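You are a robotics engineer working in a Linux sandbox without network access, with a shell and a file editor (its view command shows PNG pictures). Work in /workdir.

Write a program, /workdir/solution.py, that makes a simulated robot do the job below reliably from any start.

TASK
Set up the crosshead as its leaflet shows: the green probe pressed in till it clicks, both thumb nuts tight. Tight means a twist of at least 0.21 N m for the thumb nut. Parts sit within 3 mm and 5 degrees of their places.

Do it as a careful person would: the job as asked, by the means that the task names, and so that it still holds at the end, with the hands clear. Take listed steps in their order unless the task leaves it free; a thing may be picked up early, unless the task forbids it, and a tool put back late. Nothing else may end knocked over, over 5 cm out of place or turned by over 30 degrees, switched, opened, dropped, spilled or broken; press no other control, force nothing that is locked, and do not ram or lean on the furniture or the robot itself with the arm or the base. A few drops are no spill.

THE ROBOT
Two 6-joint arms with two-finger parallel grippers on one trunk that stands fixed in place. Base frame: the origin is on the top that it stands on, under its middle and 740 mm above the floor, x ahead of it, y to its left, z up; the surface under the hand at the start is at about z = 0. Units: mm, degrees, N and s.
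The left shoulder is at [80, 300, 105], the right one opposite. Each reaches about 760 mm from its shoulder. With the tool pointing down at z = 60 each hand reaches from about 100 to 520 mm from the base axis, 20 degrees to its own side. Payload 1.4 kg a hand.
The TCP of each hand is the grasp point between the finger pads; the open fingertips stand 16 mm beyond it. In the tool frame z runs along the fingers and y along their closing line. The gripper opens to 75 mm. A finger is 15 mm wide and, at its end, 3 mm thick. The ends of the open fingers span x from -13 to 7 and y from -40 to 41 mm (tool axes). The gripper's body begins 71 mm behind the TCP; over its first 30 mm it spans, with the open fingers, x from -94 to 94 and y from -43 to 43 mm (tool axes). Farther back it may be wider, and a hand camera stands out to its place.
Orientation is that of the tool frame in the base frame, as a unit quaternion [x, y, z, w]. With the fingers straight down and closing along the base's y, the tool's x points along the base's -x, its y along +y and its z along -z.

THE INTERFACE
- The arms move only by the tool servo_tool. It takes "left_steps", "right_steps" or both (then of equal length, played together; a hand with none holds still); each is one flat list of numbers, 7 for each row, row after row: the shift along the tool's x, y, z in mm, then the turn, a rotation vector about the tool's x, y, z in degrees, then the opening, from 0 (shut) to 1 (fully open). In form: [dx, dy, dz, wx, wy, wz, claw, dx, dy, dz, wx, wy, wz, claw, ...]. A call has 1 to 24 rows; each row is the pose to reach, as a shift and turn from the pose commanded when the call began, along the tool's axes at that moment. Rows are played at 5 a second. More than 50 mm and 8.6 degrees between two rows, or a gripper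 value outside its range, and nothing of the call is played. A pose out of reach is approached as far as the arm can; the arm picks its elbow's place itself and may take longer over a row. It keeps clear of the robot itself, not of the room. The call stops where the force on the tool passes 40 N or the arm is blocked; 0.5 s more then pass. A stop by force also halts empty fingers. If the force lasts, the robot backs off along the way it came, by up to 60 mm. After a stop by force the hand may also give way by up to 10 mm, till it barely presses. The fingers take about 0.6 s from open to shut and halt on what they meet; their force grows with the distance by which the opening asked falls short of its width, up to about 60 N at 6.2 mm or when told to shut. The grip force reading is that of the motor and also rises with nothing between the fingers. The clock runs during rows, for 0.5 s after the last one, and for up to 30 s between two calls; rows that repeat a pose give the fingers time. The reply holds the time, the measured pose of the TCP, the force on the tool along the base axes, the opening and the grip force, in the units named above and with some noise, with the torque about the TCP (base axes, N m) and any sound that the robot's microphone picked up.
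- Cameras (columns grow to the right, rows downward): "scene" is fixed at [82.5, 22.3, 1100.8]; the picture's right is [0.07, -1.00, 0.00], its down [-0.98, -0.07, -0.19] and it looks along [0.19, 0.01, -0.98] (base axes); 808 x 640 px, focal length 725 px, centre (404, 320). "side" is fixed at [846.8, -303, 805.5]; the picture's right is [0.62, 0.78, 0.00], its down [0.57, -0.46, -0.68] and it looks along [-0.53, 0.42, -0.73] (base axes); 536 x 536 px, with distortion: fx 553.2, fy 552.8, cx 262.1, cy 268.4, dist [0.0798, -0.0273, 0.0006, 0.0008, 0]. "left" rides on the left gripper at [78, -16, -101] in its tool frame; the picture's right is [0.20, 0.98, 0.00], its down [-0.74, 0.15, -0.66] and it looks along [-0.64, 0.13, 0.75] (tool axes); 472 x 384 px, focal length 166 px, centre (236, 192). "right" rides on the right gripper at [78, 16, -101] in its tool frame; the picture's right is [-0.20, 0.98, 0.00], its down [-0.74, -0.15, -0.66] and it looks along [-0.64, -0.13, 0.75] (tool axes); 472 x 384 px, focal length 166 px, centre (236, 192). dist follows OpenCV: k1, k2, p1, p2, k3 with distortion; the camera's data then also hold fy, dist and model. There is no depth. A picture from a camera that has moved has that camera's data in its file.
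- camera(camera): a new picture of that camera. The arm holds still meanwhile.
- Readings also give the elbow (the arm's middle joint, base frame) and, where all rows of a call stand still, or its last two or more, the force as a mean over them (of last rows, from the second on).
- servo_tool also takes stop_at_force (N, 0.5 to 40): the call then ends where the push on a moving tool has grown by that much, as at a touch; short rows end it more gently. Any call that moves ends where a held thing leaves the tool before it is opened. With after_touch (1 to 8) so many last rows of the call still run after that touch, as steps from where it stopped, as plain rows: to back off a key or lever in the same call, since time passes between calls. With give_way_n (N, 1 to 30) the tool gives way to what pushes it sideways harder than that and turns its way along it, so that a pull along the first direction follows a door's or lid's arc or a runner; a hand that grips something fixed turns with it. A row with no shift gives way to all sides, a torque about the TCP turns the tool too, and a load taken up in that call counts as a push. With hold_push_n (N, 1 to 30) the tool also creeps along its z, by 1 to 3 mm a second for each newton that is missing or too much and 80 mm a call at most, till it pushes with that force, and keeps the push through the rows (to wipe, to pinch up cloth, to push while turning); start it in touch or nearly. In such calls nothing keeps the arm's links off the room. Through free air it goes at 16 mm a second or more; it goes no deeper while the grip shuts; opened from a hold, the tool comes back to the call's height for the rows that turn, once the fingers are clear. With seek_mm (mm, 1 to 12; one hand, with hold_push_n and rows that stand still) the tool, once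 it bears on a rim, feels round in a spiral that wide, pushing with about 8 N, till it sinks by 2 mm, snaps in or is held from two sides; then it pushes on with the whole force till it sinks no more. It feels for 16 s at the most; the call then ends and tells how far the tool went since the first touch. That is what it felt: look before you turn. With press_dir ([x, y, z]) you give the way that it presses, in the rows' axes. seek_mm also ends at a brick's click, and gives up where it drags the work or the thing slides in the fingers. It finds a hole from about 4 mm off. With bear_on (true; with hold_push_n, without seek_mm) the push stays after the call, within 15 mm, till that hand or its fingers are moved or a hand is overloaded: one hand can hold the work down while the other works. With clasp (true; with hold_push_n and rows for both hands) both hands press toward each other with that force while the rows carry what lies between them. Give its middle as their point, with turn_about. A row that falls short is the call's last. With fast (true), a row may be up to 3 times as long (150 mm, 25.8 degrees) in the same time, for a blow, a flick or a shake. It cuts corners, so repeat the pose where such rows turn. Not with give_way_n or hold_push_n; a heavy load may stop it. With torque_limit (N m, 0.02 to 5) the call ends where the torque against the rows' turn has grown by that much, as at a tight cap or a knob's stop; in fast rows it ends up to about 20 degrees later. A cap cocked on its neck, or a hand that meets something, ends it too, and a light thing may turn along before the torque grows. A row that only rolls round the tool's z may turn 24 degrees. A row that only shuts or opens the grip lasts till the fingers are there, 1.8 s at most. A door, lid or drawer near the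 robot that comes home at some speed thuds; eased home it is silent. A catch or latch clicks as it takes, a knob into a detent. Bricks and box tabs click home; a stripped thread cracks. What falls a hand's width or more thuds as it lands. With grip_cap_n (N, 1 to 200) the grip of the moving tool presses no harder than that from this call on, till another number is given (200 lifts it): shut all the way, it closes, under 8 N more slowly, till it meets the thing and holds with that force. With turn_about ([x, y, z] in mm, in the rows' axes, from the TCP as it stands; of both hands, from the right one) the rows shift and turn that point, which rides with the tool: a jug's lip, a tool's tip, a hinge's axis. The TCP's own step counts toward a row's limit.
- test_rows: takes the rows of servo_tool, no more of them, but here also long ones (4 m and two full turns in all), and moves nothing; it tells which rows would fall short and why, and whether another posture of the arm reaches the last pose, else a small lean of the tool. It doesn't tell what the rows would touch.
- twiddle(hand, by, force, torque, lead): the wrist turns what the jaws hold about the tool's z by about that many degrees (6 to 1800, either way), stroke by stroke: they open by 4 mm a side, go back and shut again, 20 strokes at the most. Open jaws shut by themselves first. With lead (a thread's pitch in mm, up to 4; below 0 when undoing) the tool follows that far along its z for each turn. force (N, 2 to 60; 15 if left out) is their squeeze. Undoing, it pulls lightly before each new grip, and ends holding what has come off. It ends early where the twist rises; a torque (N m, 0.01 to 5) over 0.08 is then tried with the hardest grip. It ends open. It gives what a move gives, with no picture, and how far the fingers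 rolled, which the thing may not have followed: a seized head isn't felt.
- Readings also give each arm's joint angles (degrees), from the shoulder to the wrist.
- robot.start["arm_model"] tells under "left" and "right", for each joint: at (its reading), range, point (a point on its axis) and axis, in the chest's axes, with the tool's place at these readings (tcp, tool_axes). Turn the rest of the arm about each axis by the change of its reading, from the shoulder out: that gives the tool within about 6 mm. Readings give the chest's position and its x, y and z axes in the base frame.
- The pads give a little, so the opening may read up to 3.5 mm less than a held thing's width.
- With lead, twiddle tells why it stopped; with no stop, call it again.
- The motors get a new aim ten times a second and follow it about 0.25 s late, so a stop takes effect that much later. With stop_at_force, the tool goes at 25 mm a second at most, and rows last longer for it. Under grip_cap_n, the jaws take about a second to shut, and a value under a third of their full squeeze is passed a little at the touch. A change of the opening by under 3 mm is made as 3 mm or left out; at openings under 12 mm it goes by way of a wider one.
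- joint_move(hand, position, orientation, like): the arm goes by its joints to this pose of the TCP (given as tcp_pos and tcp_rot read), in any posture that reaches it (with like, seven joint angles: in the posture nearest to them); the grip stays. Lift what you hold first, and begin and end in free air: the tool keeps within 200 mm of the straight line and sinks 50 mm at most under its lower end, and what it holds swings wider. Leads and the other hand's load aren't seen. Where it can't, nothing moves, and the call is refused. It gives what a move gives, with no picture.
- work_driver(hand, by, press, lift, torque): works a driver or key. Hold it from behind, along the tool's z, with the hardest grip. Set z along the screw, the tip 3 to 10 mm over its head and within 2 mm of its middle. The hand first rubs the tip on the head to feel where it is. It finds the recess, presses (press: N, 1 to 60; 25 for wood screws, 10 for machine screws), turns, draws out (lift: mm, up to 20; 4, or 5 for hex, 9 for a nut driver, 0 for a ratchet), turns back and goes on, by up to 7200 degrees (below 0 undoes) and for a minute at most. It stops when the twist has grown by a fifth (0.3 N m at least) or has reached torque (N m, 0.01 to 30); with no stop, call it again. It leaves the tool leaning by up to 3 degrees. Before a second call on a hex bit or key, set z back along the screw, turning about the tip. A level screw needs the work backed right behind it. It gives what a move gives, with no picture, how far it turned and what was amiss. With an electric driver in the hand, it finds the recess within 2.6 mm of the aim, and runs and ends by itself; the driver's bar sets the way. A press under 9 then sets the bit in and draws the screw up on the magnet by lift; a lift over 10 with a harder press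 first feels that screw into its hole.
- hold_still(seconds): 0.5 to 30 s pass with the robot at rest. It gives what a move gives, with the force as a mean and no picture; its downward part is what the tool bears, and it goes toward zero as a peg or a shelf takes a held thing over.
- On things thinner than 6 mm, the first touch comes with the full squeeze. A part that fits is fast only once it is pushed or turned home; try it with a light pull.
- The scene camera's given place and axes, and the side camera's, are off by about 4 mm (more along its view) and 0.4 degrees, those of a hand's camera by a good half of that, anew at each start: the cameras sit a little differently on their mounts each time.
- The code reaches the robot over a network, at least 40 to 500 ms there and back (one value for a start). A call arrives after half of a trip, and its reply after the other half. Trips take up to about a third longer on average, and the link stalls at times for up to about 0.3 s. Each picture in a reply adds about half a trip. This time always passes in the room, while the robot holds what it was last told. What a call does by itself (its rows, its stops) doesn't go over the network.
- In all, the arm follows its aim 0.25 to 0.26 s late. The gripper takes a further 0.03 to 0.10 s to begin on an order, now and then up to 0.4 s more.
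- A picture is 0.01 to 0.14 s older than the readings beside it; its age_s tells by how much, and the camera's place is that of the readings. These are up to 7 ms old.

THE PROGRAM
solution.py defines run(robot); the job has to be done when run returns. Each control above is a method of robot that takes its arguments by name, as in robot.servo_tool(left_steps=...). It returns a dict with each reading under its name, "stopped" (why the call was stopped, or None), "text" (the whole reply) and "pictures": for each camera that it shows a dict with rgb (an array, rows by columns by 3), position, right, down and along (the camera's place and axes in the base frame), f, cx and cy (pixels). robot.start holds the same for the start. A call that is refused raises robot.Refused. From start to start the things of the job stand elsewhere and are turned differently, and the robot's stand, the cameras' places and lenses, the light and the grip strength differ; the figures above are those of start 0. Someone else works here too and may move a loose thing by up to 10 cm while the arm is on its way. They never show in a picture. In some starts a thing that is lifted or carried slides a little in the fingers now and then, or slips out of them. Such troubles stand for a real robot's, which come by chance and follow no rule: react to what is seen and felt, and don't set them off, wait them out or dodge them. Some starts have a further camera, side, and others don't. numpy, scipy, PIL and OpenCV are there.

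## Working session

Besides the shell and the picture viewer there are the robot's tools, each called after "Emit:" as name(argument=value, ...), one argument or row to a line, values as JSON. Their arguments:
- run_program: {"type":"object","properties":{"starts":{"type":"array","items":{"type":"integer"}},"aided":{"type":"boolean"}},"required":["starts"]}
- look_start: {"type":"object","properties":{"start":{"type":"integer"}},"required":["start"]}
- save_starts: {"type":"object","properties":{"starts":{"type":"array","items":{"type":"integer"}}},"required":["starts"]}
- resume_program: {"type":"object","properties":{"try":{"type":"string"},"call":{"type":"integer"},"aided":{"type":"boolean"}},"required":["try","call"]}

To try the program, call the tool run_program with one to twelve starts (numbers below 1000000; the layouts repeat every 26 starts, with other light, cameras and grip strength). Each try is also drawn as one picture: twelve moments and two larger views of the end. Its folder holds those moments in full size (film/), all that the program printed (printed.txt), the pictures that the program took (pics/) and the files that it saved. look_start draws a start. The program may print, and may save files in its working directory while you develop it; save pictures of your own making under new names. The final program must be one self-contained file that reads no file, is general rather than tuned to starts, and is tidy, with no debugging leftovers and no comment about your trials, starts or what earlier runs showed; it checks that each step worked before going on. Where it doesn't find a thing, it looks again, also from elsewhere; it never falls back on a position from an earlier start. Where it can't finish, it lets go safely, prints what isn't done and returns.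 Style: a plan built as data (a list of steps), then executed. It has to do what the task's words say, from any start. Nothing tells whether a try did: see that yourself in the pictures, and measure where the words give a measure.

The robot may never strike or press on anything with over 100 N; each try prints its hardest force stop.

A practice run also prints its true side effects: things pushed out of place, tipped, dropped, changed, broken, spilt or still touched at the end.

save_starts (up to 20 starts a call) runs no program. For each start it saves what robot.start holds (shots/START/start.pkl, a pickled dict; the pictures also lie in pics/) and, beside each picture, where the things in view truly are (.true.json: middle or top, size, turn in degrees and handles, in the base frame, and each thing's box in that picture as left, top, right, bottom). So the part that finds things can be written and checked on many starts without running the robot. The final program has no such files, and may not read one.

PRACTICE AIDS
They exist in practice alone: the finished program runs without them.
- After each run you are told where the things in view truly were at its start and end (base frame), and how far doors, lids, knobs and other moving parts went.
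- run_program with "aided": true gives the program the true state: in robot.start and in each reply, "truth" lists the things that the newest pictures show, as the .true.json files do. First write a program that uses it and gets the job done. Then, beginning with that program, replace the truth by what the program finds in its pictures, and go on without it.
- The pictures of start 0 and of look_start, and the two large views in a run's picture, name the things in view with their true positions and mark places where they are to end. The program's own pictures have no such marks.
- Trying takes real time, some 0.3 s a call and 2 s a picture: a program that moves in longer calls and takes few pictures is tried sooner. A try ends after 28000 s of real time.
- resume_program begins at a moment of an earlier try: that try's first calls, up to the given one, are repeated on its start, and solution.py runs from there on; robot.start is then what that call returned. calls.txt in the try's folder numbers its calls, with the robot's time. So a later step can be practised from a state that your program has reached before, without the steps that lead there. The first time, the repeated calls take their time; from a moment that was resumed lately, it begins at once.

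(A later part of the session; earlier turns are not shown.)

```bash
cd /workdir && cat src/e_arm.py src/f_survey.py
```

```text
# ---------------------------------------------------------------- moving an arm

FRICTION_LAG = 0.2  # degrees by which a joint trails its command
STIFFNESS = np.radians([80, 80, 80, 10, 10, 10])  # N m for each degree between a joint and its command
MIDDLE = np.array([30.0, 5, 85, 70, 90, 0])
SAG = np.array([0, 0.015, 0.008, 0, -0.012, 0])  # share by which a joint truly turns more than its motor
MODEL_SPREAD = np.array([2.0] * 6 + [8, 8, 4, 0.7, 0.7, 1] + [0.25] * 3 + [0.005, 0.01, 0.01, 0.01, 0.01, 0.005])


class Trouble(Exception):
    """A step did not go as planned."""


@dataclass
class Sighting:
    """A thing's pose in the hand camera's frame, kept for calibrating the arm."""

    q: np.ndarray
    landmark: Thing
    seen: np.ndarray
    weight: np.ndarray


class Arm:
    """One arm. Postures are the motors' angles; poses are where the tool truly is."""

    def __init__(self, robot, side):
        self.robot, self.side, self.chain = robot, side, Chain(robot.start, side)
        self.offsets, self.gains, self.stand, self.sightings = np.zeros(6), 1 + SAG, np.eye(4), []
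        self.bias, self.strain = np.zeros(6), np.zeros(6)
        self.opening, self.held, self.grip, self.sounds = OPENING, None, None, set()
        self.read(robot.start)
        self.aim, self.guessing = self.q, False
        self.mount = self.given_mount = inverse(self.pose) @ camera_pose(robot.start["pictures"][side])

    def read(self, reply):
        self.reply = reply
        given = pose(Rotation.from_quat(reply[f"{self.side}_tcp_rot"]).as_matrix(), reply[f"{self.side}_tcp_pos"])
        q = np.array(reply[f"{self.side}_joint angles"])[MOVING_JOINTS]
        back = inverse(self.chain.forward(q))
        J = untwist(back @ self.chain.forward(q + 0.01 * np.eye(6))).T / 0.01
        self.q = q + np.linalg.solve(J.T @ J + np.eye(6), J.T @ untwist(back @ given))
        self.width = reply[f"{self.side}_width"]
        self.sounds |= set(re.findall("[a-z]+", str(reply.get("heard", ""))))
        self.force = np.array(reply.get(f"{self.side}_mean force", reply[f"{self.side}_contact_force"]))

    @property
    def pose(self):
        return self.forward(self.q)

    @property
    def foot(self):
        """The middle of the held part's underside."""
        return carry(self.pose, self.grip[:3, 3])

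    def joints(self, q):
        """The joints' true angles for the motors' angles."""
        return MIDDLE + (q - MIDDLE) * self.gains + self.offsets

    def forward(self, q):
        return self.stand @ self.chain.forward(self.joints(q))

    def posture(self, T):
        return MIDDLE + (self.chain.backward(inverse(self.stand) @ T) - self.offsets - MIDDLE) / self.gains

    def spheres(self, q, opening, load=None):
        """Spheres round the forearm, the hand and points that it carries, for many postures."""
        _, elbow, wrist, T = self.chain.links(self.joints(q))
        local = Jaws(opening).spheres(self.chain.sign)
        if load is not None:
            local = np.vstack([local, np.c_[load, np.zeros(len(load))]])
        hand = local[:, :3] @ np.swapaxes(T[..., :3, :3], -1, -2) + T[..., None, :3, 3]
        fore = elbow[..., None, :] + np.linspace(0, 1, 5)[:, None] * (wrist - elbow)[..., None, :]
        centres = carry(self.stand, np.concatenate([hand, fore], -2))
        radii = np.broadcast_to(np.r_[local[:, 3], [48] * 5][:, None], centres.shape[:-1] + (1,))
        return np.concatenate([centres, radii], -1)

    def rows(self, aims):
        rows = untwist(inverse(self.chain.forward(self.aim)) @ self.chain.forward(aims))
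        return {f"{self.side}_steps": np.c_[rows, np.full(len(rows), self.opening / OPENING)].ravel().tolist()}

    def reaches(self, T):
        """Whether the robot lets the hand come down to a pose, with a little to spare."""
        inward = unit((self.chain.base - T[:3, 3]) * (1, 1, 0))
        q = self.posture(np.array([raised(T, 50), raised(T, 25), T, shifted(T, 4 * (inward - UP))])) + self.bias
        if self.chain.self_gap(q).min() > 35:
            return True
        aims = np.vstack([np.linspace(self.aim, q[0], 12)[1:-1], q])
        return not np.isnan(aims).any() and "fall short" not in self.robot.test_rows(**self.rows(aims))["text"]

    def play(self, aims, **options):
        """Commands the motors through postures; returns why the robot stopped, if it did."""
        if np.isnan(aims).any():
            raise Trouble(f"the {self.side} arm does not reach there")
        aims = np.clip(aims, self.chain.low + 0.3, self.chain.high - 0.3)
        for first in range(0, len(aims), 24):
            chunk = np.array(aims[first:first + 24])
            self.read(self.robot.servo_tool(**self.rows(chunk), **options))
            self.aim = chunk[-1]
            if self.reply["stopped"]:
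                self.slacken()
                if self.held and "left the tool" in self.reply["stopped"]:
                    kind, self.held = self.held.kind, None
                    raise Trouble(f"the {kind} slipped out of the fingers")
                return self.reply["stopped"]
        return None

    def slacken(self):
        """Takes the command to lie where the arm stands, as it does after a stop."""
        self.aim, self.strain, self.guessing = self.q + self.bias, np.zeros(6), True

    def anchor(self):
        """Makes the command known again, by a move in joint space that goes nowhere."""
        self.slacken()
        T = self.chain.forward(self.aim)
        dbg("anchor", self.q, self.bias)
        try:
            self.read(self.robot.joint_move(hand=self.side, position=T[:3, 3].tolist(), like=np.insert(self.aim, 2, 0).tolist(),
                                            orientation=Rotation.from_matrix(T[:3, :3]).as_quat().tolist()))
            self.guessing = False
        except self.robot.Refused as e:
            dbg("refused", e)
        dbg("anchored", self.q, self.reply["text"][:100])

    def follow(self, postures, free=True, **options):
        """Runs through postures, leading each joint by what friction and load hold it back."""
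        aims = []
        for step, q in zip(np.diff([self.q, *postures], axis=0), postures):
            self.strain = np.clip(self.strain + 0.7 * step, -FRICTION_LAG, FRICTION_LAG)
            aims.append(q + self.bias + self.strain)
        stop = self.play(aims, **options)
        if free and not stop and not self.guessing and self.chain.slack(aims[-1]) > 0.5:
            self.bias = np.clip(self.bias + 0.6 * (postures[-1] - self.q), -2, 2)
        return stop

    def sweep(self, waypoints):
        """Moves smoothly through postures in free air."""
        if self.guessing:
            self.anchor()
        corners = np.array([self.q, *waypoints])
        fine = np.vstack([np.linspace(a, b, 40, endpoint=False) for a, b in zip(corners, corners[1:])] + [corners[-1]])
        poses = self.chain.forward(fine)
        steps = untwist(inverse(poses[:-1]) @ poses[1:])
        rows = np.r_[0, np.cumsum(np.maximum(norm(steps[:, :3], axis=1) / 36, norm(steps[:, 3:], axis=1) / 7.5))]
        ticks = np.arange(1, int(rows[-1]) + 4)
        speeds = np.minimum(np.minimum(ticks / 2, ticks[::-1] / 3), 1)
        marks = np.cumsum(speeds) / speeds.sum() * rows[-1]
        stop = self.follow(np.array([np.interp(marks, rows, joint) for joint in fine.T]).T)
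        dbg("swept", self.side, self.q, self.aim - self.q, self.pose[:3, 3] - self.forward(corners[-1])[:3, 3], self.held is not None)
        if stop or np.abs(self.q - corners[-1]).max() > 4:
            self.slacken()
            raise Trouble(f"the {self.side} arm fell short: {stop}")

    def line(self, T, step=10.0, rest=0, **options):
        """Moves the tool straight to a pose, by `step` mm a row."""
        start = self.pose
        d = untwist(inverse(start) @ T)
        count = int(max(norm(d[:3]) / step, norm(d[3:]) / 5)) + 1
        poses = np.array([between(start, T, min(k / count, 1)) for k in range(1, count + 1 + rest)])
        return self.follow(self.posture(poses), **options)

    def withdraw(self, height):
        """Raises the fingertips straight up, leaning the hand outward as far as the joints need it."""
        tip = carry(self.pose, TIP * UP)
        across = unit(np.cross(tip - self.chain.base, UP))
        leans = Rotation.from_rotvec(np.arange(0, 31, 2.0)[:, None] * across, degrees=True).as_matrix()
        poses = np.array([raised(turned(self.pose, R, tip), height) for R in leans])
        able = self.chain.slack(self.posture(poses)) > min(2.5, self.chain.slack(self.q) - 0.5)
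        if able.any():
            self.line(poses[able.argmax()], 8)
        elif height > 12:
            self.withdraw(height - 10)

    def settle(self, T, point=(0, 0, TIP), tolerance=0.8):
        """Repeats a move until a point of the tool lies about where the pose puts it."""
        bias = self.bias
        for tries_left in range(4, -1, -1):
            miss = norm((carry(self.pose, point) - carry(T, point)) * (1, 1, 0.6))
            if miss < (tolerance * (1.6 - 0.15 * tries_left) if tries_left else 3.5):
                return
            if not tries_left or self.line(T):
                break
        self.bias = bias
        self.slacken()
        raise Trouble(f"the {self.side} hand was held back")

    def levers(self, point):
        """How a point that rides with the tool moves (m) and turns (rad) with each joint (rad)."""
        now, moved = self.pose, self.forward(self.q + 0.01 * np.eye(6)) @ inverse(self.pose)
        turns = Rotation.from_matrix(moved[:, :3, :3]).as_rotvec()
        return np.c_[((moved @ np.r_[point, 1])[:, :3] - point) / 1000, turns] / np.radians(0.01)

    def bear(self, point, down=0.0, torque=0.0, rows=3):
        """Bears down on a point and twists clockwise about it, and lets go of all other strain."""
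        aim = self.q + self.bias + self.levers(point) @ (0, 0, -down, 0, 0, -torque) / STIFFNESS
        self.strain = np.zeros(6)
        return self.play(np.linspace(self.aim, aim, max(rows, int(np.abs(aim - self.aim).max() / 2)) + 1)[1:])

    def load(self, point):
        """The force (N) and torque (N m) that the tool puts on a point, by how far the joints are held back."""
        weights = 1 / (STIFFNESS * FRICTION_LAG)
        A = np.vstack([weights[:, None] * self.levers(point), np.diag([0.1, 0.1, 0.05, 3, 3, 0.5])])
        return np.linalg.lstsq(A, np.r_[(self.aim - self.q - self.bias) / FRICTION_LAG, np.zeros(6)], rcond=None)[0]

    def set_opening(self, opening, **options):
        self.opening = float(np.clip(opening, 0, OPENING))
        self.play([self.aim], **options)

    def look(self):
        picture = self.robot.camera(camera=self.side)["pictures"][self.side]
        return View(picture, self.pose @ self.mount, [(Jaws(self.width), self.pose)])

    def find_mount(self, view):
        """Places the camera on the hand by where the fingertips show in its picture."""
        view.T, hiders, view.hiders = self.given_mount, view.hiders, []
        guesses = pose(p=np.array(list(itertools.product(range(-7, 8), range(-6, 7), (-4, 0, 4))), float))
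        fit = search_shape(view, Fingertips(self.width), np.eye(4), np.array([3, 3, 3, 0, 0, 0]), guesses)
        if fit.agreement > 0.85:
            self.mount = self.given_mount = inverse(fit.T) @ self.given_mount
        view.T, view.hiders = self.pose @ self.mount, hiders
        return fit.agreement > 0.85

    def calibrate(self, view, landmark, fit):
        """Fits the joints' offsets and the arm's stand to all that its camera has seen."""
        eye = carry(inverse(fit.T), view.T[:3, 3])
        doubt = np.linalg.inv(fit.information + 1e-3 * np.eye(6))
        doubt += np.diag([0.3] * 3 + [0.2 if landmark.kind == "block" else 30] * 3) ** 2
        doubt[:3, :3] += np.outer(eye, eye) * (0.2 / landmark.shape.radius) ** 2
        weight = np.linalg.cholesky(np.linalg.inv(doubt)).T
        self.sightings.append(Sighting(self.q, landmark, inverse(view.T) @ fit.T, weight))

        marks = list(dict.fromkeys(s.landmark for s in self.sightings))
        index = [marks.index(s.landmark) for s in self.sightings]
        q, seen, weights = (np.array([getattr(s, k) for s in self.sightings]) for k in ("q", "seen", "weight"))
        places = np.array([s.landmark.T for s in self.sightings])
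        play = np.array([(0.01,) * 3 if m.kind == "block" else (8, 8, 0.5) for m in marks])
        foot = pose(p=self.chain.base)

        def errors(x):
            offsets, stand, lean, gains, moves = np.split(x * np.r_[MODEL_SPREAD, play.ravel()], (6, 12, 15, 21))
            self.offsets, self.gains = offsets, 1 + SAG + gains
            self.stand, self.mount = foot @ twist(stand) @ inverse(foot), twist([0, 0, 0, *lean]) @ self.given_mount
            misses = untwist(inverse(self.forward(q) @ self.mount @ seen) @ pose(p=moves.reshape(-1, 3)[index]) @ places)
            misses = (weights @ misses[..., None])[..., 0]
            return np.r_[(misses / (1 + (misses ** 2).sum(1, keepdims=True) / 25) ** 0.25).ravel(), x]

        errors(least_squares(errors, np.zeros(len(MODEL_SPREAD) + play.size), method="lm", xtol=1e-4).x)
        view.T, view.hiders = self.pose @ self.mount, [(Jaws(self.width), self.pose)]
# ---------------------------------------------------------------- finding things by their colours

TABLE_COLOUR = np.array([0.66, 1.0, 0.83], np.float32)
STANDING, LYING = np.eye(4), pose(about(1, 84.5), (-29, 0, 4.6))
LEANING = pose(about(1, 36))


def ramp(x, low, high):
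    return np.clip((x - low) / (high - low), 0, 1)


def colour_maps(view, covered=()):
    """How much each pixel looks like each material; spheres in `covered` blank out the arms."""
    r, g, b = np.moveaxis(view.rgb, -1, 0)
    table = (g > 1.25 * r) & (g > 1.05 * b) & (g < 2 * r)
    glare = ramp(np.minimum(r, g), 205, 235) * ramp(b / (r + 1), 0.97, 0.88)
    typical = np.median(view.rgb[table], 0) if table.any() else 100 * TABLE_COLOUR
    r, g, b = np.moveaxis(view.rgb / typical * TABLE_COLOUR + 0.02, -1, 0)
    grey = (r + g + b) / 3
    solid, warm, blue = ramp(r / g, 0.74, 0.86), ramp(b / r, 0.9, 0.76), ramp(b / g, 1.15, 1.35)
    green = ramp(b / g, 0.76, 0.68) * ramp(r / g, 0.76, 0.66)
    plain = solid * (1 - warm) * (1 - blue)
    brightest = cv2.dilate(grey, np.ones((7, 7)))
    maps = {"solid": solid, "warm": np.maximum(warm * solid, glare), "blue": blue, "green": green,
            "table": (1 - solid) * (1 - blue) * (1 - green), "cold": 1 - warm * ramp(grey, 0.5, 1),
            "steel": plain * ramp(grey, 0.6, 0.9), "black": solid * (1 - warm) * ramp(grey, 1.5, 1.2),
            "white": solid * ramp(b / r, 0.6, 0.72) * ramp(grey, 0.9, 1.2),
            "hole": ramp(grey / brightest, 0.85, 0.6), "shade": ramp(grey / brightest, 0.9, 0.75),
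            "face": ramp(grey / brightest, 0.55, 0.75)}
    seen = np.ones(grey.shape, np.float32)
    for x, y, z, radius in covered:
        point = carry(inverse(view.T), (x, y, z))
        if point[2] > radius:
            cv2.circle(seen, np.round(view.pixels(point)).astype(int), int(radius * view.focal[0] / point[2]), 0, -1)
    seen[[0, -1]] = seen[:, [0, -1]] = 0
    return {name: (m * seen + 0.5 * (1 - seen) * (name == "table")).astype(np.float32) for name, m in maps.items()}


def circles(z, *radii):
    return np.vstack([r * spokes(12) + z * UP for r in radii])


def lattice(xs, ys, zs):
    return np.array(list(itertools.product(xs, ys, zs)), float)


def border(z, a, b):
    return np.vstack([lattice((-a, a), np.linspace(-b, b, 5), [z]), lattice(np.linspace(-a, a, 5), (-b, b), [z])])


@dataclass
class Look:
    """How a thing looks when it rests in one way: zones of (material, points, share expected)."""

    kind: str
    zones: list
    rest: np.ndarray = field(default_factory=lambda: STANDING)
    yaws: tuple = (0,)
    stride: float = 1.2


LOOKS = [
    Look("sleeve", [("steel", circles(40, 17, 24), 1), ("table", circles(40, 32), 0.7), ("hole", circles(30, 1), 0.7)]),
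    Look("guider", [("warm", circles(20, 7, 13), 0.9), ("table", circles(20, 20), 0.7), ("face", circles(20, 13), 0.9),
                    ("shade", circles(28, 5), 0.8)]),
    Look("ring", [("warm", circles(16, 18.5, 24), 1), ("table", circles(16, 32), 0.7), ("cold", circles(16, 4, 11), 0.8)]),
    Look("carrier", [("black", circles(22, 19, 24), 1), ("table", circles(14, 35), 0.9), ("shade", circles(22, 14), 0.4)]),
    Look("die", [("steel", circles(17, 13), 0.9), ("steel", circles(26, 5), 0.9), ("table", circles(17, 21), 0.8)]),
    Look("heater", [("white", circles(58, 1, 5.5), 1), ("face", circles(58, 1), 1), ("table", circles(58, 12.5), 0.7)]),
    Look("probe", [("green", circles(46, 1, 4), 1), ("warm", circles(24, 14), 0.55)], flat(0, 0, 0, 22)),
    Look("plate", [("black", lattice((-53, -30, -18, 18, 30, 53), (-15, 15), [10]), 1), ("table", border(5, 64, 28), 0.9),
                   ("table", circles(5, 4), 0.8)], yaws=range(0, 180, 6), stride=3),
    Look("collar", [("steel", circles(9, 7.7), 0.9), ("hole", circles(9, 1), 1), ("table", circles(9, 15), 0.8)]),
    Look("nut", [("warm", circles(14, 7, 12), 1), ("face", circles(14, 7, 11), 1), ("hole", circles(14, 1), 1),
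                 ("table", circles(14, 20), 0.7)]),
    Look("heater", [("white", lattice([-4], (-4, 4), (41, 47, 54)), 1), ("solid", lattice([-4], [0], (4, 12, 20, 28)), 0.8),
                    ("table", lattice([0], (-9.5, 9.5), (2, 12, 22)), 0.9), ("table", lattice([0], (-13, 13), (42, 54)), 0.9),
                    ("table", lattice([0], (-3, 3), (-6, 65)), 0.9)], LYING, range(0, 360, 8), 2),
]
BLOCK_LOOK = Look("block", [("steel", lattice((-52, -27, 27, 52), (-52, -25, 25, 52), [TOP]), 1), ("blue", border(10, 67, 79), 0.5),
                            ("table", border(10, 100, 94), 0.8), ("face", border(TOP, 54, 54), 1)], yaws=range(0, 180, 5), stride=4)
RACK_LOOK = Look("rack", [("warm", lattice((-12, 12), np.linspace(-98, 98, 8), [44]), 1), ("table", border(30, 34, 116), 0.8)],
                 yaws=range(0, 180, 4), stride=5)
TIN_LOOK = Look("tin", [("solid", circles(45, 6, 15, 24), 1), ("table", circles(25, 52), 0.6)], stride=4)
LEAFLET_LOOK = Look("leaflet", [("white", lattice([0], np.linspace(-200, 200, 9), (8, 50)), 0.8),
                                ("table", lattice([0], np.linspace(-200, 200, 9), (-10, -25)), 0.9),
                                ("table", lattice([0], (-235, -222, 222, 235), (5, 20, 35)), 0.9),
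                                ("hole", lattice([0], np.linspace(-190, 190, 20), np.linspace(20, 160, 8)), 0.12)],
                    LEANING, range(0, 360, 3), 8)


def likeness(view, maps, look, places, yaw):
    """Of many places on the table, those where a thing of this look may stand, with their scores."""
    scores, eye = np.ones(len(places)), inverse(view.T)
    for material, points, share in look.zones:
        local = carry(flat(0, 0, yaw) @ look.rest, points) @ eye[:3, :3].T
        value = sample(maps[material], view.pixels(carry(eye, places)[:, None] + local)).mean(1) / share
        scores = scores * (np.minimum(value, 1) + 0.1 * value) / 1.1
        places, scores = places[scores > 0.25], scores[scores > 0.25]
        if not len(places):
            break
    return places, scores


def spot(view, maps, look, count=8):
    """The best places for a look, as (score, pose), best first."""
    material, points, _ = look.zones[0]
    anchor = carry(look.rest, points[0])
    rows, columns = np.nonzero(maps[material] > 0.5)
    hits = view.on_level(np.c_[columns, rows].astype(float), anchor[2])
    hits = hits[(np.abs(hits[:, 0] - 350) < 550) & (np.abs(hits[:, 1]) < 1100)]
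    cells = np.round(hits[:, :2] / look.stride) @ (1, 1j)
    hits = hits[np.unique(cells, return_index=True)[1]]
    hits = hits[near_table(view, maps, hits, look)]
    found = []
    for yaw in look.yaws if len(hits) else ():
        places, scores = likeness(view, maps, look, hits - about(2, yaw) @ anchor, yaw)
        found += [(score, place, yaw) for score, place in zip(scores, places)]
    best = []
    for score, place, yaw in sorted(found, key=lambda f: -f[0]):
        T = flat(place[0], place[1], yaw) @ look.rest
        if all(norm(T[:2, 3] - other[:2, 3]) > 15 for _, other in best):
            best.append((score, T))
        if len(best) == count:
            break
    return best


def near_table(view, maps, points, look):
    """Which points show close enough to the table's colour to be the rim of a thing."""
    away = cv2.distanceTransform((maps["table"] < 0.9).astype(np.uint8), cv2.DIST_L2, 3)
    return sample(away, view.project(points)) * norm(points - view.T[:3, 3], axis=1) / view.focal[0] < 15 + 8 * look.stride


def blank(view, maps, thing):
    """Takes a known thing out of the colour maps."""
    points = thing.shape.hull[thing.shape.hull[:, 0] == 0] if thing.kind == "leaflet" else thing.shape.hull
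    outline = cv2.convexHull(view.project(carry(thing.T, points[points[:, 2] != STUD_TOP] * 0.95)).astype(np.int32))
    for name, m in maps.items():
        cv2.fillConvexPoly(m, outline, 0.7 if name == "table" else 0)


def spot_parts(view, maps, kinds, hiders):
    """What may be loose parts of these kinds, as (score, thing), best first."""
    found = []
    for look in LOOKS:
        shape, spread = SHAPES[look.kind], np.array([3, 3, 0, 0, 0, 5 * (len(look.yaws) > 1)])
        for score, T in spot(view, maps, look) if look.kind in kinds else ():
            fit = fit_shape(view, shape, T, spread, pose(p=T[:3, 3]), others=hiders)
            found.append((score * min(1, fit.agreement / 0.7) ** 0.5, Thing(look.kind, shape, fit.T)))
    return sorted(found, key=lambda f: -f[0])


def overlap(a, b):
    inner = carry(inverse(a.T) @ b.T, (b.shape.hull - b.shape.middle) * 0.7 + b.shape.middle)
    return a.shape.distance(inner).min() < 0 or norm((a.place - b.place)[:2]) < 15
```

```bash
cd /workdir && cat src/g_planning.py src/z_plan.py
```

```text
# ---------------------------------------------------------------- planning grasps and ways

TILTS, HEADINGS = np.arange(-10.0, 66.0, 5.0), np.arange(0.0, 360.0, 10.0)
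GRIPS = {  # width between the pads, height of the fingertips over the part's foot
    "sleeve": (54, 32), "guider": (30, 12), "ring": (54, 3), "carrier": (54, 8), "die": (32, 10.5),
    "heater": (16, 40), "probe": (14, 30), "plate": (42, 2), "collar": (22, 2), "nut": (30, 5.5)}
CRUISE_FLOOR = 60.0


def grasp(kind, place, tilt, heading):
    """The tool's pose that holds an upright part standing at a place."""
    R = tool_turn(tilt, heading)
    height = GRIPS[kind][1] + 6.5 * np.abs(np.sin(np.radians(tilt)))
    return pose(R, place + np.asarray(height)[..., None] * UP - R @ (-1, 0, TIP))


def rate(arm, poses, opening, rise, things):
    """What it costs to work at tool poses and come to them from above; infinite where it cannot be done."""
    q = arm.posture(np.array([raised(poses, h) for h in (0, min(12, rise), (12 + rise) / 2, rise)]))
    slack = arm.chain.slack(q).min(0)
    costs, able = np.full(slack.shape, np.inf), slack > 2
    if able.any():
        q = q[:, able]
        gaps = clearance(arm.spheres(q, opening), things)
        cost = 25 / (slack[able] + 1) + np.maximum(11 - gaps[1:].min(0), 0) + (np.abs(q[0, :, 5]) + np.abs(q[0, :, 4] - 90)) / 90
        own = arm.chain.self_gap(q).min(0)
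        costs[able] = np.where((gaps.min(0) > 0) & (own > -25), cost + np.maximum(25 - own, 0) / 4, np.inf)
    return costs


def grasp_costs(arm, kind, T, opening, rise, things):
    """The headings with which to hold an upright part at a pose, and their costs for each tilt."""
    headings = bearing(T[:, 0]) + np.array([0.0, 180.0]) if kind == "plate" else HEADINGS
    return headings, rate(arm, grasp(kind, T[:3, 3], TILTS[:, None], headings), opening, rise, things)


def cruise_postures(arm, ends):
    """Postures high over the table to pass through between two others."""
    found = []
    for q in ends:
        reach = norm((arm.chain.forward(q)[:3, 3] - arm.chain.base)[:2])
        for radius, height in itertools.product((reach, 0.5 * reach + 90, 170), (150, 220, 300)):
            R = tool_turn(np.array([0, 10, 20, 30, 45, 60]), 0)
            options = arm.chain.backward(pose(R, arm.chain.base * (1, 1, 0) + (radius, 0, height)))
            found += [(q[0], *o[1:5], q[5]) for o in options[arm.chain.slack(options) > 4][:1]]
    return found


def route(arm, goal, things):
    """Postures that lead the arm and what it holds clear of the things to a goal."""
    nodes = np.array([arm.q, goal, *cruise_postures(arm, (arm.q, goal))])
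    poses = arm.forward(nodes)
    load = None if arm.held is None else carry(arm.grip, arm.held.shape.hull)
    lengths = np.maximum(np.abs(nodes[:, None] - nodes).max(-1), norm(poses[:, None, :3, 3] - poses[:, :3, 3], axis=-1) / 4)
    at_ends = np.minimum(clearance(arm.spheres(nodes[:2], arm.opening, load), things), arm.chain.self_gap(nodes[:2]))

    @functools.lru_cache(maxsize=None)
    def room(i, j):
        q = np.linspace(nodes[i], nodes[j], int(lengths[i, j] / 2.5) + 2)
        spheres, tool = arm.spheres(q, arm.opening, load), arm.forward(q)[:, None, :3, 3]
        away = norm(tool - poses[:2, :3, 3], axis=-1)
        aside = norm((tool - poses[:2, :3, 3])[..., :2], axis=-1).min(1)
        if ((spheres[..., 2] - spheres[..., 3]).min(1) < np.minimum(aside - 10, CRUISE_FLOOR)).any():
            return -1.0
        gaps = np.minimum(clearance(spheres, things), arm.chain.self_gap(q))
        return np.where(gaps < (at_ends - 2 + away / 8).min(1), gaps, 40).min()

    ways = [(0, *via, 1) for count in range(3) for via in itertools.permutations(range(2, len(nodes)), count)]
    ways.sort(key=lambda way: sum(lengths[leg] + 3 for leg in zip(way, way[1:])))
    for margin in (24, 14, 6):
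        for way in ways:
            if all(room(*leg) > margin for leg in zip(way, way[1:])):
                return nodes[list(way[1:])]
    raise Trouble(f"no clear way for the {arm.side} arm")
# ---------------------------------------------------------------- the plan

NUTS = [Seat("nut", (x, y, 140), 10, 22, 7) for x, y in STUDS]
PLAN = [
    (Job.fit, Seat("sleeve", (0, 0, 40), 30, 42)),
    (Job.fit, Seat("guider", (0, 0, 68.5), 11.5, 24)),
    (Job.fit, Seat("ring", (0, 0, 80), 8.5, 40)),
    (Job.fit, Seat("carrier", (0, 0, 90), 6, 32)),
    (Job.fit, Seat("die", (0, 0, 104), 8, 20)),
    *((Job.fit, Seat("heater", (x, y, 32.5), 37.5, 49)) for x, y in HEATER_HOLES),
    (Job.fit, Seat("probe", (*PROBE_HOLE, 46), 24, 35, 9)),
    (Job.fit, Seat("plate", (0, 0, 121), 29, 40)),
    *((Job.fit, Seat("collar", (x, y, 131), 19, 30)) for x, y in STUDS),
    *((action, nut) for nut in NUTS for action in (Job.fit, Job.run_down)),
    *((Job.tighten, nut) for nut in (NUTS[1], NUTS[0], NUTS[1])),
]


def run(robot):
    job = Job(robot)
    job.survey()
    for step in PLAN:
        job.perform(step)
    for arm in job.arms:
        job.park(arm)
```

```bash
cd /workdir && sed -n 1,300p src/h_job.py
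```

```text
# ---------------------------------------------------------------- the job

PARKED = np.array([-130.0, 0, 70, 85, 90, 0])
PECKS = [(0, 0), (0, 0), (1.8, 0), (-1.8, 0), (0, 1.4), (0, -1.4), (3.6, 0), (-3.6, 0),
         (1.8, 1.4), (-1.8, -1.4), (1.8, -1.4), (-1.8, 1.4)]
PITCH, NUT_GRIP = 1.25, 7.0  # the studs' thread; how much lower than for carrying a nut is gripped
TIGHT = 0.42  # N m, twice the least that is asked
CLICKS = {"snap", "click"}
PART_COUNTS = {"heater": 4, "collar": 2, "nut": 2}


@dataclass(frozen=True)
class Seat:
    """Where a part belongs in the block's frame. The other heights count from there."""

    kind: str
    place: tuple
    entry: float       # where the part meets its hole or stud
    rise: float        # where it hangs clear over everything
    rest: float = 0.0  # where it comes to rest before it is pressed or screwed home


@dataclass
class Hold:
    """A way to move a part: the arm, the fingers' tilt, and their heading at either end."""

    cost: float
    arm: Arm
    thing: Thing
    tilt: float
    take: float
    put: float


class Insertion:
    """Brings a held part over its seat, finds the way in by light touches, and pushes it home."""

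    def __init__(self, job, seat, hold):
        self.job, self.seat, self.arm, self.block = job, seat, hold.arm, job.block.T
        turn = hold.put - bearing(job.frame(seat)[:, 0])
        self.turn = flat(0, 0, 180 * round(turn / 180) if seat.kind == "plate" else turn)

    @property
    def frame(self):
        return self.job.frame(self.seat, self.block) @ self.turn

    @property
    def foot(self):
        return carry(inverse(self.frame), self.arm.foot)

    def aim(self, x, y, height):
        return self.frame @ flat(x, y, 0, height) @ inverse(self.arm.grip)

    def look(self, learn=False):
        view, self.block = self.job.see_block(self.arm, learn)
        return view

    def touch(self, x, y, reach):
        """Comes down at an offset from the seat, and follows the part down for as long as it sinks."""
        arm, seat = self.arm, self.seat
        if self.foot[2] < seat.entry + 2:
            arm.line(self.aim(*self.foot[:2], seat.entry + 5), 6, free=False)
        if norm(self.foot[:2] - (x, y)) > 1.5:
            arm.line(self.aim(x, y, seat.entry + 5))
        arm.settle(self.aim(x, y, seat.entry + 2.5), arm.grip[:3, 3])
        dbg("above", x, y, self.foot - seat.entry * UP)
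        arm.line(self.aim(x, y, seat.entry - reach), 2, free=False)
        dbg("peck", self.foot - seat.entry * UP, arm.load(arm.foot))
        for _ in range(8):
            before = self.foot[2]
            if seat.rest + 1 < before < seat.entry - 3.5:
                stride = min(2 * (seat.entry - before), 20)
                arm.line(self.aim(*self.foot[:2], max(before - stride, seat.rest - 3)), 4, free=False)
            if before - self.foot[2] < 2:
                arm.bear(arm.foot, 5)
            dbg("sank", self.foot - seat.entry * UP, arm.load(arm.foot))
            if before - self.foot[2] < 0.7:
                break

    def rock(self):
        """Works a part that sticks on its way down, by leaning it round under a firmer push."""
        arm = self.arm
        for side in [*spokes(4), 0 * UP]:
            arm.bear(arm.foot + 25 * side, 12)
            dbg("rocked", self.foot)
        arm.bear(arm.foot, 4)

    def press(self):
        arm, point = self.arm, self.arm.foot
        for force in (8, 12, 16, 20, 24, 28, 31, 34, 37, 37):
            if not arm.sounds & CLICKS:
                arm.bear(point, force)
                dbg("pressed", force, arm.foot - point, arm.load(point), arm.force)
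        if not arm.sounds & CLICKS:
            raise Trouble("the probe does not click")

    def run(self):
        job, seat, arm = self.job, self.seat, self.arm
        job.travel(arm, self.aim(0, 0, seat.rise))
        job.check_grip(arm, self.look(learn=True))
        arm.line(self.aim(0, 0, seat.entry + 4), 4)
        self.look()
        arm.sounds.clear()
        depth = seat.entry - seat.rest
        beside = [(0, 4.2)] if depth < 4 else []
        for count, (x, y) in enumerate(beside + PECKS):
            self.touch(x, y, 3.5 if count else 4.5)
            view = self.look()
            if seat.rest + 3 < self.foot[2] < seat.entry - 5:
                self.rock()
                view = self.look()
            dbg("stopped at", self.foot)
            if count >= len(beside) and (self.foot[2] < seat.rest + min(3.5, depth / 2) or arm.sounds & CLICKS):
                break
            job.check_grip(arm, view, self.frame[2, 3] + seat.entry if abs(self.foot[2] - seat.entry) < 5 else None)
            dbg("slid", self.foot - seat.entry * UP)
        else:
            raise Trouble(f"the {seat.kind} does not go in")
        if seat.kind == "probe":
            self.press()
        arm.bear(arm.foot, 1)
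        dbg("seat", seat.kind, self.foot)


class Wrench:
    """A hand that stands over a nut and turns it in strokes about the upright, between two headings."""

    def __init__(self, arm, place, tilt, first, last):
        self.arm, self.place, self.tilt, self.first, self.last = arm, place, tilt, first, last
        self.heading = (first + last) / 2

    @property
    def twist(self):
        return -self.arm.load(self.place)[5]

    def swing(self, heading, pace):
        headings = np.linspace(self.heading, heading, int(abs(heading - self.heading) / pace) + 2)[1:]
        self.heading = heading
        if self.arm.follow(self.arm.posture(grasp("nut", self.place, self.tilt, headings)), free=False, fast=True):
            raise Trouble("the hand slid off the nut")

    def regrip(self, force):
        """Lets go, swings back to the stroke's beginning and grips with a force."""
        self.arm.set_opening(46)
        self.swing(self.first, 22)
        self.arm.settle(grasp("nut", self.place, self.tilt, self.first), tolerance=1.5)
        self.arm.set_opening(0, grip_cap_n=force)
        if not 25 < self.arm.width < 32:
            raise Trouble("the fingers missed the nut")

    def turn(self, degrees, pace):
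        """Turns clockwise as far as asked or as the stroke goes; returns how far."""
        degrees = min(degrees, self.heading - self.last)
        if degrees > 0:
            self.swing(self.heading - degrees, pace)
        return degrees

    def holds(self, torque):
        """Whether the nut comes to stand under a twist."""
        self.regrip(200)
        still = 0
        for _ in range(25):
            before = self.arm.pose
            if self.arm.bear(self.place, 0, torque, rows=2):
                raise Trouble("the hand slid off the nut")
            gave = angle(before[:3, 1], self.arm.pose[:3, 1])
            self.heading -= gave
            dbg("twist", torque, gave, self.arm.width, self.arm.load(self.place), self.arm.reply[self.arm.side + "_wrist_torque"])
            still = still + 1 if gave < 0.35 and self.twist > 0.85 * torque else 0
            if still == 2 or self.heading < self.last:
                break
        self.arm.bear(self.place)
        return still == 2

    def leave(self):
        self.arm.set_opening(46)
        self.swing((self.first + self.last) / 2, 22)
        self.arm.withdraw(30)


def shifts(T, span, step, yaws=(0,)):
    """Poses round T on its level."""
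    offsets = np.arange(-span, span + 0.1, step)
    turns = pose(about(2, np.array(yaws, float)) @ T[:3, :3], T[:3, 3])
    return (pose(p=lattice(offsets, offsets, [0]))[:, None] @ turns).reshape(-1, 4, 4)


class Job:
    def __init__(self, robot):
        self.robot = robot
        self.arms = [Arm(robot, side) for side in ("left", "right")]
        self.things = [Thing("post", POST, np.eye(4))] + [Thing("base", ARM_BASE, flat(*a.chain.base[:2])) for a in self.arms]
        self.block, self.table, self.seated, self.turned, self.drag = None, None, {}, {}, {}

    def loose(self, kind):
        return [t for t in self.things if t.kind == kind and not t.fitted]

    def others(self, *things):
        return [t for t in self.things if t not in things]

    def solids(self, *things):
        """What may stand between a hand camera and these things."""
        return [(t.shape, t.T) for t in self.others(*things) if t.kind in (*SHAPES, "block", "rack")]

    # ------------------------------------------------------------ looking over the table

    def park(self, arm, swing=PARKED[0]):
        """Folds the arm high over its base and swings it out of the way."""
        folded, parked = np.r_[arm.q[0], PARKED[1:]], np.r_[swing, PARKED[1:]]
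        if np.abs(arm.q - parked).max() < 3:
            return
        if np.abs(arm.q - folded).max() < 3:
            arm.sweep([parked])
        elif self.block is None:
            arm.sweep([np.r_[arm.q[0], min(arm.q[1], PARKED[1]), arm.q[2:]], folded, parked])
        else:
            folded[0] = min(folded[0], 20)
            arm.sweep([*route(arm, folded, self.others(arm.held)), parked])

    def overview(self, camera="scene"):
        picture = self.robot.camera(camera=camera)["pictures"][camera]
        view = View(picture, camera_pose(picture))
        covered = []
        for arm in self.arms:
            shoulder, elbow, _, _ = arm.chain.links(arm.q)
            covered += [*arm.spheres(arm.q, OPENING), *((*p, 50) for p in np.linspace(shoulder, elbow, 6))]
        self.table = view, colour_maps(view, covered)
        return view, {name: m.copy() for name, m in self.table[1].items()}

    def find_fixtures(self, view, maps):
        for _, T in spot(view, maps, BLOCK_LOOK, 1):
            fits = [fit_shape(view, BLOCK, T @ flat(0, 0, yaw), np.array([5, 5, 0, 0, 0, 4]), reaches=(4, 3, 2, 1.5))
                    for yaw in (0, 90, 180, 270)]
            darkness = [sample(maps["hole"], view.project(carry(f.T, (*PROBE_HOLE, TOP)))[None])[0] for f in fits]
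            dbg("block", [f.agreement for f in fits], darkness)
            fit = fits[int(np.argmax([f.agreement + 0.2 * dark for f, dark in zip(fits, darkness)]))]
            if fit.agreement > 0.5:
                self.block = Thing("block", BLOCK, fit.T, True)
                self.things.append(self.block)
        for look, shape in ((RACK_LOOK, RACK), (LEAFLET_LOOK, LEAFLET)):
            for score, T in spot(view, maps, look, 1):
                dbg(look.kind, score, T[:2, 3], bearing(T[:, 0]))
                self.things.append(Thing(look.kind, shape, T, True))

    def find_parts(self, view, maps):
        """Adds the parts that a view shows and that are not yet known."""
        for thing in self.things:
            if thing.kind in ("block", "leaflet", "base"):
                blank(view, maps, thing)
        found = []
        for look in LOOKS:
            shape = SHAPES[look.kind]
            for score, T in spot(view, maps, look):
                if score > 0.5:
                    fit = fit_shape(view, shape, T, np.array([3, 3, 0, 0, 0, 5 * (len(look.yaws) > 1)]), pose(p=T[:3, 3]))
                    found.append((score * min(1, fit.agreement / 0.7) ** 0.5, Thing(look.kind, shape, fit.T)))
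        for score, thing in sorted(found, key=lambda f: -f[0]):
            parts = [t for t in self.things if t.kind in SHAPES]
            apart = all(t.shape.distance(carry(inverse(t.T) @ thing.T, thing.shape.hull * 0.6)).min() > 0
                        and norm((t.place - thing.place)[:2]) > 15 for t in parts)
            if score > 0.6 and apart and sum(t.kind == thing.kind for t in parts) < PART_COUNTS.get(thing.kind, 1):
                self.things.append(thing)
                dbg("found", thing.kind, score, thing.place)

    def survey(self):
        for arm in self.arms:
            self.park(arm)
        view, maps = self.overview()
        self.find_fixtures(view, maps)
        self.find_parts(view, maps)

    # ------------------------------------------------------------ looking closely

    def travel(self, arm, T):
        arm.sweep(route(arm, arm.posture(T), self.others(arm.held)))

    def locate(self, arm, view, thing, span):
        """Fits a thing's edges to a hand camera's view, searching `span` mm round its known place."""
        hiders = self.solids(thing, arm.held)
        hiders += [(arm.held.shape, arm.pose @ arm.grip)] if arm.held else []
        step = max(norm(view.T[:3, 3] - carry(thing.T, thing.shape.middle)) / view.focal[0], span / 14)
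        yaws = (-4, 0, 4) if thing.kind in ("block", "plate") and span > 10 else (0,)
        lean = span / 6 if thing.kind == "block" else 1.0
        spread = np.array([span, span, min(span, 8), lean, lean, 4])
        fit = search_shape(view, thing.shape, thing.T, spread, shifts(thing.T, span, step, yaws), others=hiders,
                           reaches=(4, 3, 2, 1.5, 1.5) if span > 20 else (3, 2, 1.5, 1.5))
        dbg_fit("locate " + thing.kind, view, thing.shape, fit, hiders)
        return fit

    def viewpoints(self, arm, point, distances):
        """Safe postures from which the hand camera sees a point."""
        R = tool_turn(np.array([5.0, 20, 35, 50])[:, None], np.arange(0, 360, 20.0)).reshape(-1, 1, 3, 3)
        aims = lattice((15, 70), (-35, 35), distances)
        q = arm.posture(pose(R, point - (R @ aims[..., None])[..., 0])).reshape(-1, 6)
        q = q[(arm.chain.slack(q) > 6) & (arm.chain.self_gap(q) > 25)]
        return q[clearance(arm.spheres(q, OPENING), self.things) > 32]

    def calibrate(self, arm):
        """Learns how the arm truly moves from views of the block."""
        top = carry(self.block.T, TOP * UP)
```

```bash
cd /workdir && sed -n 300,580p src/h_job.py
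```

```text
        top = carry(self.block.T, TOP * UP)
        options = self.viewpoints(arm, top, (130, 180))
        if len(options) < 12:
            options = self.viewpoints(arm, top, (130, 180, 230, 280))
        chosen = [options[norm(options - np.median(options, 0), axis=1).argmin()]]
        while len(chosen) < 6:
            chosen.append(options[norm((options[:, None] - chosen) * (2, 1.5, 1, 1, 1, 0.5), axis=-1).min(1).argmax()])
        mounted = False
        for q in [chosen[0], *sorted(chosen[1:], key=lambda q: q[5])]:
            arm.sweep(route(arm, q, self.things))
            view = arm.look()
            mounted = mounted or arm.find_mount(view)
            fit = self.locate(arm, view, self.block, 36 if not arm.sightings else 15)
            if fit.agreement > 0.55:
                arm.calibrate(view, self.block, fit)
                dbg("calibrated", arm.side, arm.offsets, 100 * (arm.gains - 1), untwist(arm.stand), arm.mount[:3, 3])
        if len(arm.sightings) < 3:
            raise Trouble(f"the {arm.side} hand's camera does not find the block")

    def sight(self, arm, thing, landmark, span):
        """Looks at a loose part and notes where it stands."""
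        view = arm.look()
        fit = self.locate(arm, view, thing, span)
        if fit.agreement < 0.5:
            raise Trouble(f"the {thing.kind} is not where it was")
        seen = inverse(view.T) @ fit.T
        arm.calibrate(view, landmark, fit)
        start = view.T @ seen
        fit = fit_shape(view, thing.shape, thing.T, np.array([10, 10, 0.05, 0, 0, 6 * (thing.kind == "plate")]), start=start)
        dbg("sighted", thing.kind, start[:3, 3], fit.T[:3, 3], fit.agreement)
        thing.T = fit.T

    def check_grip(self, arm, view, level=None):
        """Sees how the part lies in the fingers; `level` is the height that its foot rests on, if it does."""
        T, shape, (width, height) = arm.pose @ arm.grip, arm.held.shape, GRIPS[arm.held.kind]
        view.hiders, others = [(Jaws(width + 3), arm.pose)], self.solids(arm.held)
        pivot, spread = T @ flat(0, 0, 0, height + 3), np.array([2.5, 0.7, 1, 0.5, 0.7, 0.5])
        if level is not None:
            ray = unit(arm.foot - view.T[:3, 3])
            pivot = T = shifted(T, ray * np.clip((level - arm.foot[2]) / ray[2], -6, 6))
            spread = np.array([3, 0.7, 0.1, 0.5, 1, 0.5])
        fit = search_shape(view, shape, T, spread, shifts(T, 3.2, 0.8), pivot=pivot, others=others)
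        dbg_fit("grip " + arm.held.kind, view, shape, fit, others)
        if fit.agreement < 0.65 and level is None:
            slides = np.array([pivot @ twist((x, 0, z, 0, turn, 0)) @ inverse(pivot) @ T
                               for x, z, turn in lattice(range(-8, 9), range(-9, 10), range(-24, 25, 4))])
            slid = search_shape(view, shape, T, np.array([4, 1, 4, 1, 10, 1]), slides, tries=5, pivot=pivot, others=others)
            dbg_fit("slid " + arm.held.kind, view, shape, slid, others)
            fit = slid if slid.agreement > fit.agreement + 0.15 else fit
        arm.grip = inverse(arm.pose) @ (fit.T if fit.agreement > 0.45 else T)

    # ------------------------------------------------------------ taking and placing

    def frame(self, seat, block=None):
        return (self.block.T if block is None else block) @ flat(*seat.place[:2], 90, seat.place[2])

    def choose(self, seat):
        """The best way to bring one of the loose parts to a seat."""
        width, goal, options = GRIPS[seat.kind][0], self.frame(seat), []
        for arm in self.arms:
            put = grasp_costs(arm, seat.kind, goal, width + 8, seat.rise, self.things)
            for thing in self.loose(seat.kind):
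                take = grasp_costs(arm, seat.kind, thing.T, min(width + 16, OPENING), lift_height(thing), self.others(thing))
                options.append((arm, thing, take, put))
        for _ in range(60 * bool(options)):
            totals = np.array([take[1].min(1) + put[1].min(1) + np.abs(TILTS - 10) / 10 for _, _, take, put in options])
            k, i = np.unravel_index(totals.argmin(), totals.shape)
            if np.isinf(totals[k, i]):
                break
            arm, thing, take, put = options[k]
            chosen = []
            for (headings, costs), T in ((take, thing.T), (put, goal)):
                j = costs[i].argmin()
                if arm.reaches(grasp(seat.kind, T[:3, 3], TILTS[i], headings[j])):
                    chosen.append(headings[j])
                else:
                    costs[i, j] = np.inf
            if len(chosen) == 2:
                return Hold(totals[k, i], arm, thing, TILTS[i], *chosen)
        raise Trouble(f"no way to take the {seat.kind}")

    def take(self, hold):
        arm, thing = hold.arm, hold.thing
        width = GRIPS[thing.kind][0]
        landmark = Thing(thing.kind, thing.shape, thing.T)

        def aim():
            heading = hold.take
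            if thing.kind == "plate":
                heading += (bearing(thing.T[:, 0]) - heading + 90) % 180 - 90
            return grasp(thing.kind, thing.place, hold.tilt, heading), heading

        arm.opening = OPENING
        T, _ = aim()
        near = raised(T, lift_height(thing))
        postures = arm.posture(np.array([shifted(T, (*side, 0) + up * UP) for up in (95, 75, 55)
                                         for side in [*(70 * spokes(8)[:, :2]), *(40 * spokes(8)[:, :2])]]))
        postures = postures[(arm.chain.slack(postures) > 3) & (arm.chain.self_gap(postures) > 25)]
        local = carry(inverse(arm.mount), (inverse(arm.forward(postures)) @ np.r_[thing.place, 1])[:, :3])
        postures = postures[(clearance(arm.spheres(postures, OPENING), self.things) > 22)
                            & (local[:, 1] / local[:, 2] < -0.25) & (local[:, 1] / local[:, 2] > -0.9)]
        if len(postures):
            arm.sweep(route(arm, postures[0], self.things))
            self.sight(arm, thing, landmark, 18)
        self.travel(arm, raised(aim()[0], lift_height(thing)))
        arm.set_opening(width + 16)
        self.sight(arm, thing, landmark, 6 if len(postures) else 15)
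        T, heading = aim()
        arm.settle(raised(T, lift_height(thing) - 6), tolerance=1.5)
        arm.line(raised(T, 4), 6)
        arm.settle(T, tolerance=1)
        dbg("at grasp", untwist(inverse(T) @ arm.pose), arm.force)
        arm.set_opening(0, grip_cap_n=200)
        dbg("shut", arm.width, arm.reply[arm.side + "_finger_force"], untwist(inverse(T) @ arm.pose), arm.force)
        if not width - 4.5 < arm.width < width + 1.5:
            raise Trouble(f"the fingers missed the {thing.kind}")
        arm.held, arm.grip = thing, inverse(arm.pose) @ flat(*thing.place[:2], heading, thing.place[2])
        arm.grip = shifted(arm.grip, (0, -carry(arm.grip, GRIPS[thing.kind][1] * UP)[1], 0))
        arm.line(raised(arm.pose, lift_height(thing)), 8)
        self.check_grip(arm, arm.look())

    def see_block(self, arm, learn=True):
        """Where the block stands for this arm in this posture."""
        view = arm.look()
        fit = self.locate(arm, view, self.block, 6)
        if fit.agreement > 0.5 and learn:
            arm.calibrate(view, self.block, fit)
            fit = self.locate(arm, view, self.block, 3)
        return view, fit.T if fit.agreement > 0.5 else self.block.T

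    def set_down(self, arm, places):
        """Stands the held part at the first of some free places that the arm gets to."""
        thing, headings = arm.held, HEADINGS
        for place in places:
            stands = pose(about(2, headings), place)
            costs = rate(arm, stands @ inverse(arm.grip), GRIPS[thing.kind][0] + 12, lift_height(thing), self.others(thing))
            T = stands[costs.argmin()]
            if costs.min() < 25 and arm.reaches(T @ inverse(arm.grip)):
                break
        else:
            raise Trouble(f"no place to set the {thing.kind} down")
        self.travel(arm, raised(T, lift_height(thing)) @ inverse(arm.grip))
        self.check_grip(arm, arm.look())
        arm.line(raised(T, 5) @ inverse(arm.grip), 6)
        arm.line(raised(T, -4) @ inverse(arm.grip), 2, free=False)
        arm.bear(arm.foot, 1.5)
        thing.T, arm.held = shifted(T, (arm.foot - place) * (1, 1, 0)), None
        arm.set_opening(GRIPS[thing.kind][0] + 12)
        arm.withdraw(lift_height(thing))

    def free_places(self, thing):
        """Bare places on the table, the roomiest first."""
        places = lattice(range(130, 540, 25), range(-550, 551, 25), [0])
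        view, maps = self.table
        ring = places[:, None] + circles(0, 0, thing.shape.radius, thing.shape.radius + 20)
        places = places[sample(maps["table"], view.project(ring)).min(1) > 0.6]
        room = np.min([t.shape.distance(carry(inverse(t.T), places + 5 * UP)) for t in self.others(thing)], 0) - thing.shape.radius
        return places[np.argsort(-room)[:(room > 25).sum()]]

    def fit(self, seat):
        """Takes a part and sets it in its seat."""
        hold = self.choose(seat)
        if not hold.arm.sightings:
            self.clear_way(hold.arm)
            hold = self.choose(seat)
        arm, thing = hold.arm, hold.thing
        dbg("hold", seat.kind, seat.place, arm.side, hold.cost, hold.tilt, hold.take, hold.put)
        self.clear_way(arm)
        self.take(hold)
        Insertion(self, seat, hold).run()
        thing.T, thing.fitted = self.frame(seat) @ flat(0, 0, 0, seat.rest * (seat.kind == "nut")), True
        self.seated[seat] = thing
        arm.held = None
        arm.set_opening(GRIPS[seat.kind][0] + 8)
        arm.withdraw(seat.rise - seat.rest + 5)
        view, block = self.see_block(arm, learn=False)
        fit = self.locate(arm, view, thing, 4)
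        dbg("verified", seat.kind, fit.agreement, fit.count, carry(inverse(self.frame(seat, block)), fit.T[:3, 3]))

    # ------------------------------------------------------------ turning the nuts

    def strokes(self, seat):
        """The arm, the tilt and the headings, clockwise, of the longest stroke that turns a nut."""
        place, found = self.frame(seat)[:3, 3] - NUT_GRIP * UP, []
        for arm in self.arms:
            headings = bearing(place - arm.chain.base) + np.arange(110, -111, -5.0)
            costs = rate(arm, grasp("nut", place, TILTS[:, None], headings), 46, 4, self.others(self.seated[seat]))
            for tilt, row in zip(TILTS, costs):
                for able, run in itertools.groupby(zip(row < 12, headings), key=lambda pair: pair[0]):
                    run = [heading for _, heading in run]
                    found += [(min(5 * len(run), 165) - 2 * abs(tilt), arm, tilt, run)] * int(able)
        if not found:
            raise Trouble("no way to turn the nut")
        _, arm, tilt, run = max(found, key=lambda f: f[0])
        spare = max(len(run) - 33, 0) // 2
        return arm, tilt, run[spare], run[-1 - spare]

    def straddle(self, seat):
        """Sets open fingers round a nut."""
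        arm, tilt, first, last = self.strokes(seat)
        dbg("strokes", arm.side, tilt, first, last)
        self.clear_way(arm)
        arm.opening = 46
        above = raised(grasp("nut", self.frame(seat)[:3, 3], tilt + np.arange(0, 25, 5.0), (first + last) / 2), 23)
        self.travel(arm, above[np.argmax(arm.chain.slack(arm.posture(above)) > 3)])
        place = self.frame(seat, self.see_block(arm)[1])[:3, 3] - NUT_GRIP * UP
        wrench = Wrench(arm, place, tilt, first, last)
        arm.line(grasp("nut", place, tilt, wrench.heading), 6)
        return wrench

    def run_down(self, seat):
        """Screws a nut down till it almost touches, so that the plate stays level."""
        wrench, twists = self.straddle(seat), []
        needed = (seat.rest - 0.5) / PITCH * 360
        while (left := needed - self.turned.get(seat, 0)) > 5:
            wrench.regrip(20)
            self.turned[seat] = self.turned.get(seat, 0) + wrench.turn(left, 14)
            twists.append(wrench.twist)
            dbg("stroke", self.turned[seat], wrench.arm.width, wrench.arm.load(wrench.place), wrench.arm.reply[wrench.arm.side + "_wrist_torque"])
        self.drag[seat] = float(np.median(twists))
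        self.seated[seat].T = self.frame(seat)
        wrench.leave()
        view, block = self.see_block(wrench.arm, learn=False)
        fit = self.locate(wrench.arm, view, self.seated[seat], 4)
        dbg("verified", "run down", fit.agreement, fit.count, carry(inverse(self.frame(seat, block)), fit.T[:3, 3]))

    def tighten(self, seat):
        """Turns a nut on till it holds the full twist without giving way."""
        wrench, drag = self.straddle(seat), self.drag[seat]
        for _ in range(12):
            wrench.regrip(28)
            while wrench.turn(30, 8) and wrench.twist < drag + 0.11:
                dbg("snug", wrench.heading, wrench.twist, wrench.arm.reply[wrench.arm.side + "_wrist_torque"])
            dbg("snug", wrench.heading, wrench.twist, wrench.arm.reply[wrench.arm.side + "_wrist_torque"])
            if wrench.twist >= drag + 0.11 and wrench.holds(TIGHT + min(drag, 0.2)):
                return wrench.leave()
        raise Trouble("the nut does not come tight")

    # ------------------------------------------------------------ running the plan

    def clear_way(self, worker):
        for arm in self.arms:
            if arm is not worker:
                self.park(arm)
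        if not worker.sightings:
            self.calibrate(worker)

    def refind(self):
        """Forgets the loose parts and looks for them anew."""
        for arm in self.arms:
            self.park(arm)
        self.things = [t for t in self.things if t.fitted or t.kind not in SHAPES]
        self.find_parts(*self.overview())

    def recover(self):
        """Frees the hands."""
        for arm in self.arms:
            if arm.held and arm.width > GRIPS[arm.held.kind][0] - 6:
                arm.withdraw(45)
                places = self.free_places(arm.held)
                self.set_down(arm, sorted(places, key=lambda p: abs(norm(p - arm.chain.base) - 380) // 60))
            elif np.abs(arm.q - PARKED).max() > 4:
                arm.held = None
                arm.set_opening(arm.width + 14)
                arm.withdraw(40)
        self.refind()

    def perform(self, step):
        action, seat = step
        for _ in range(4):
            try:
                return action(self, seat)
            except Trouble as trouble:
                dbg("TROUBLE", trouble)
                self.recover()
        raise Trouble("given up")


def lift_height(thing):
    """How far the fingers rise from a grasp to stand clear over the part."""
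    return max(thing.shape.height - GRIPS[thing.kind][1], thing.place[2]) + 14
```

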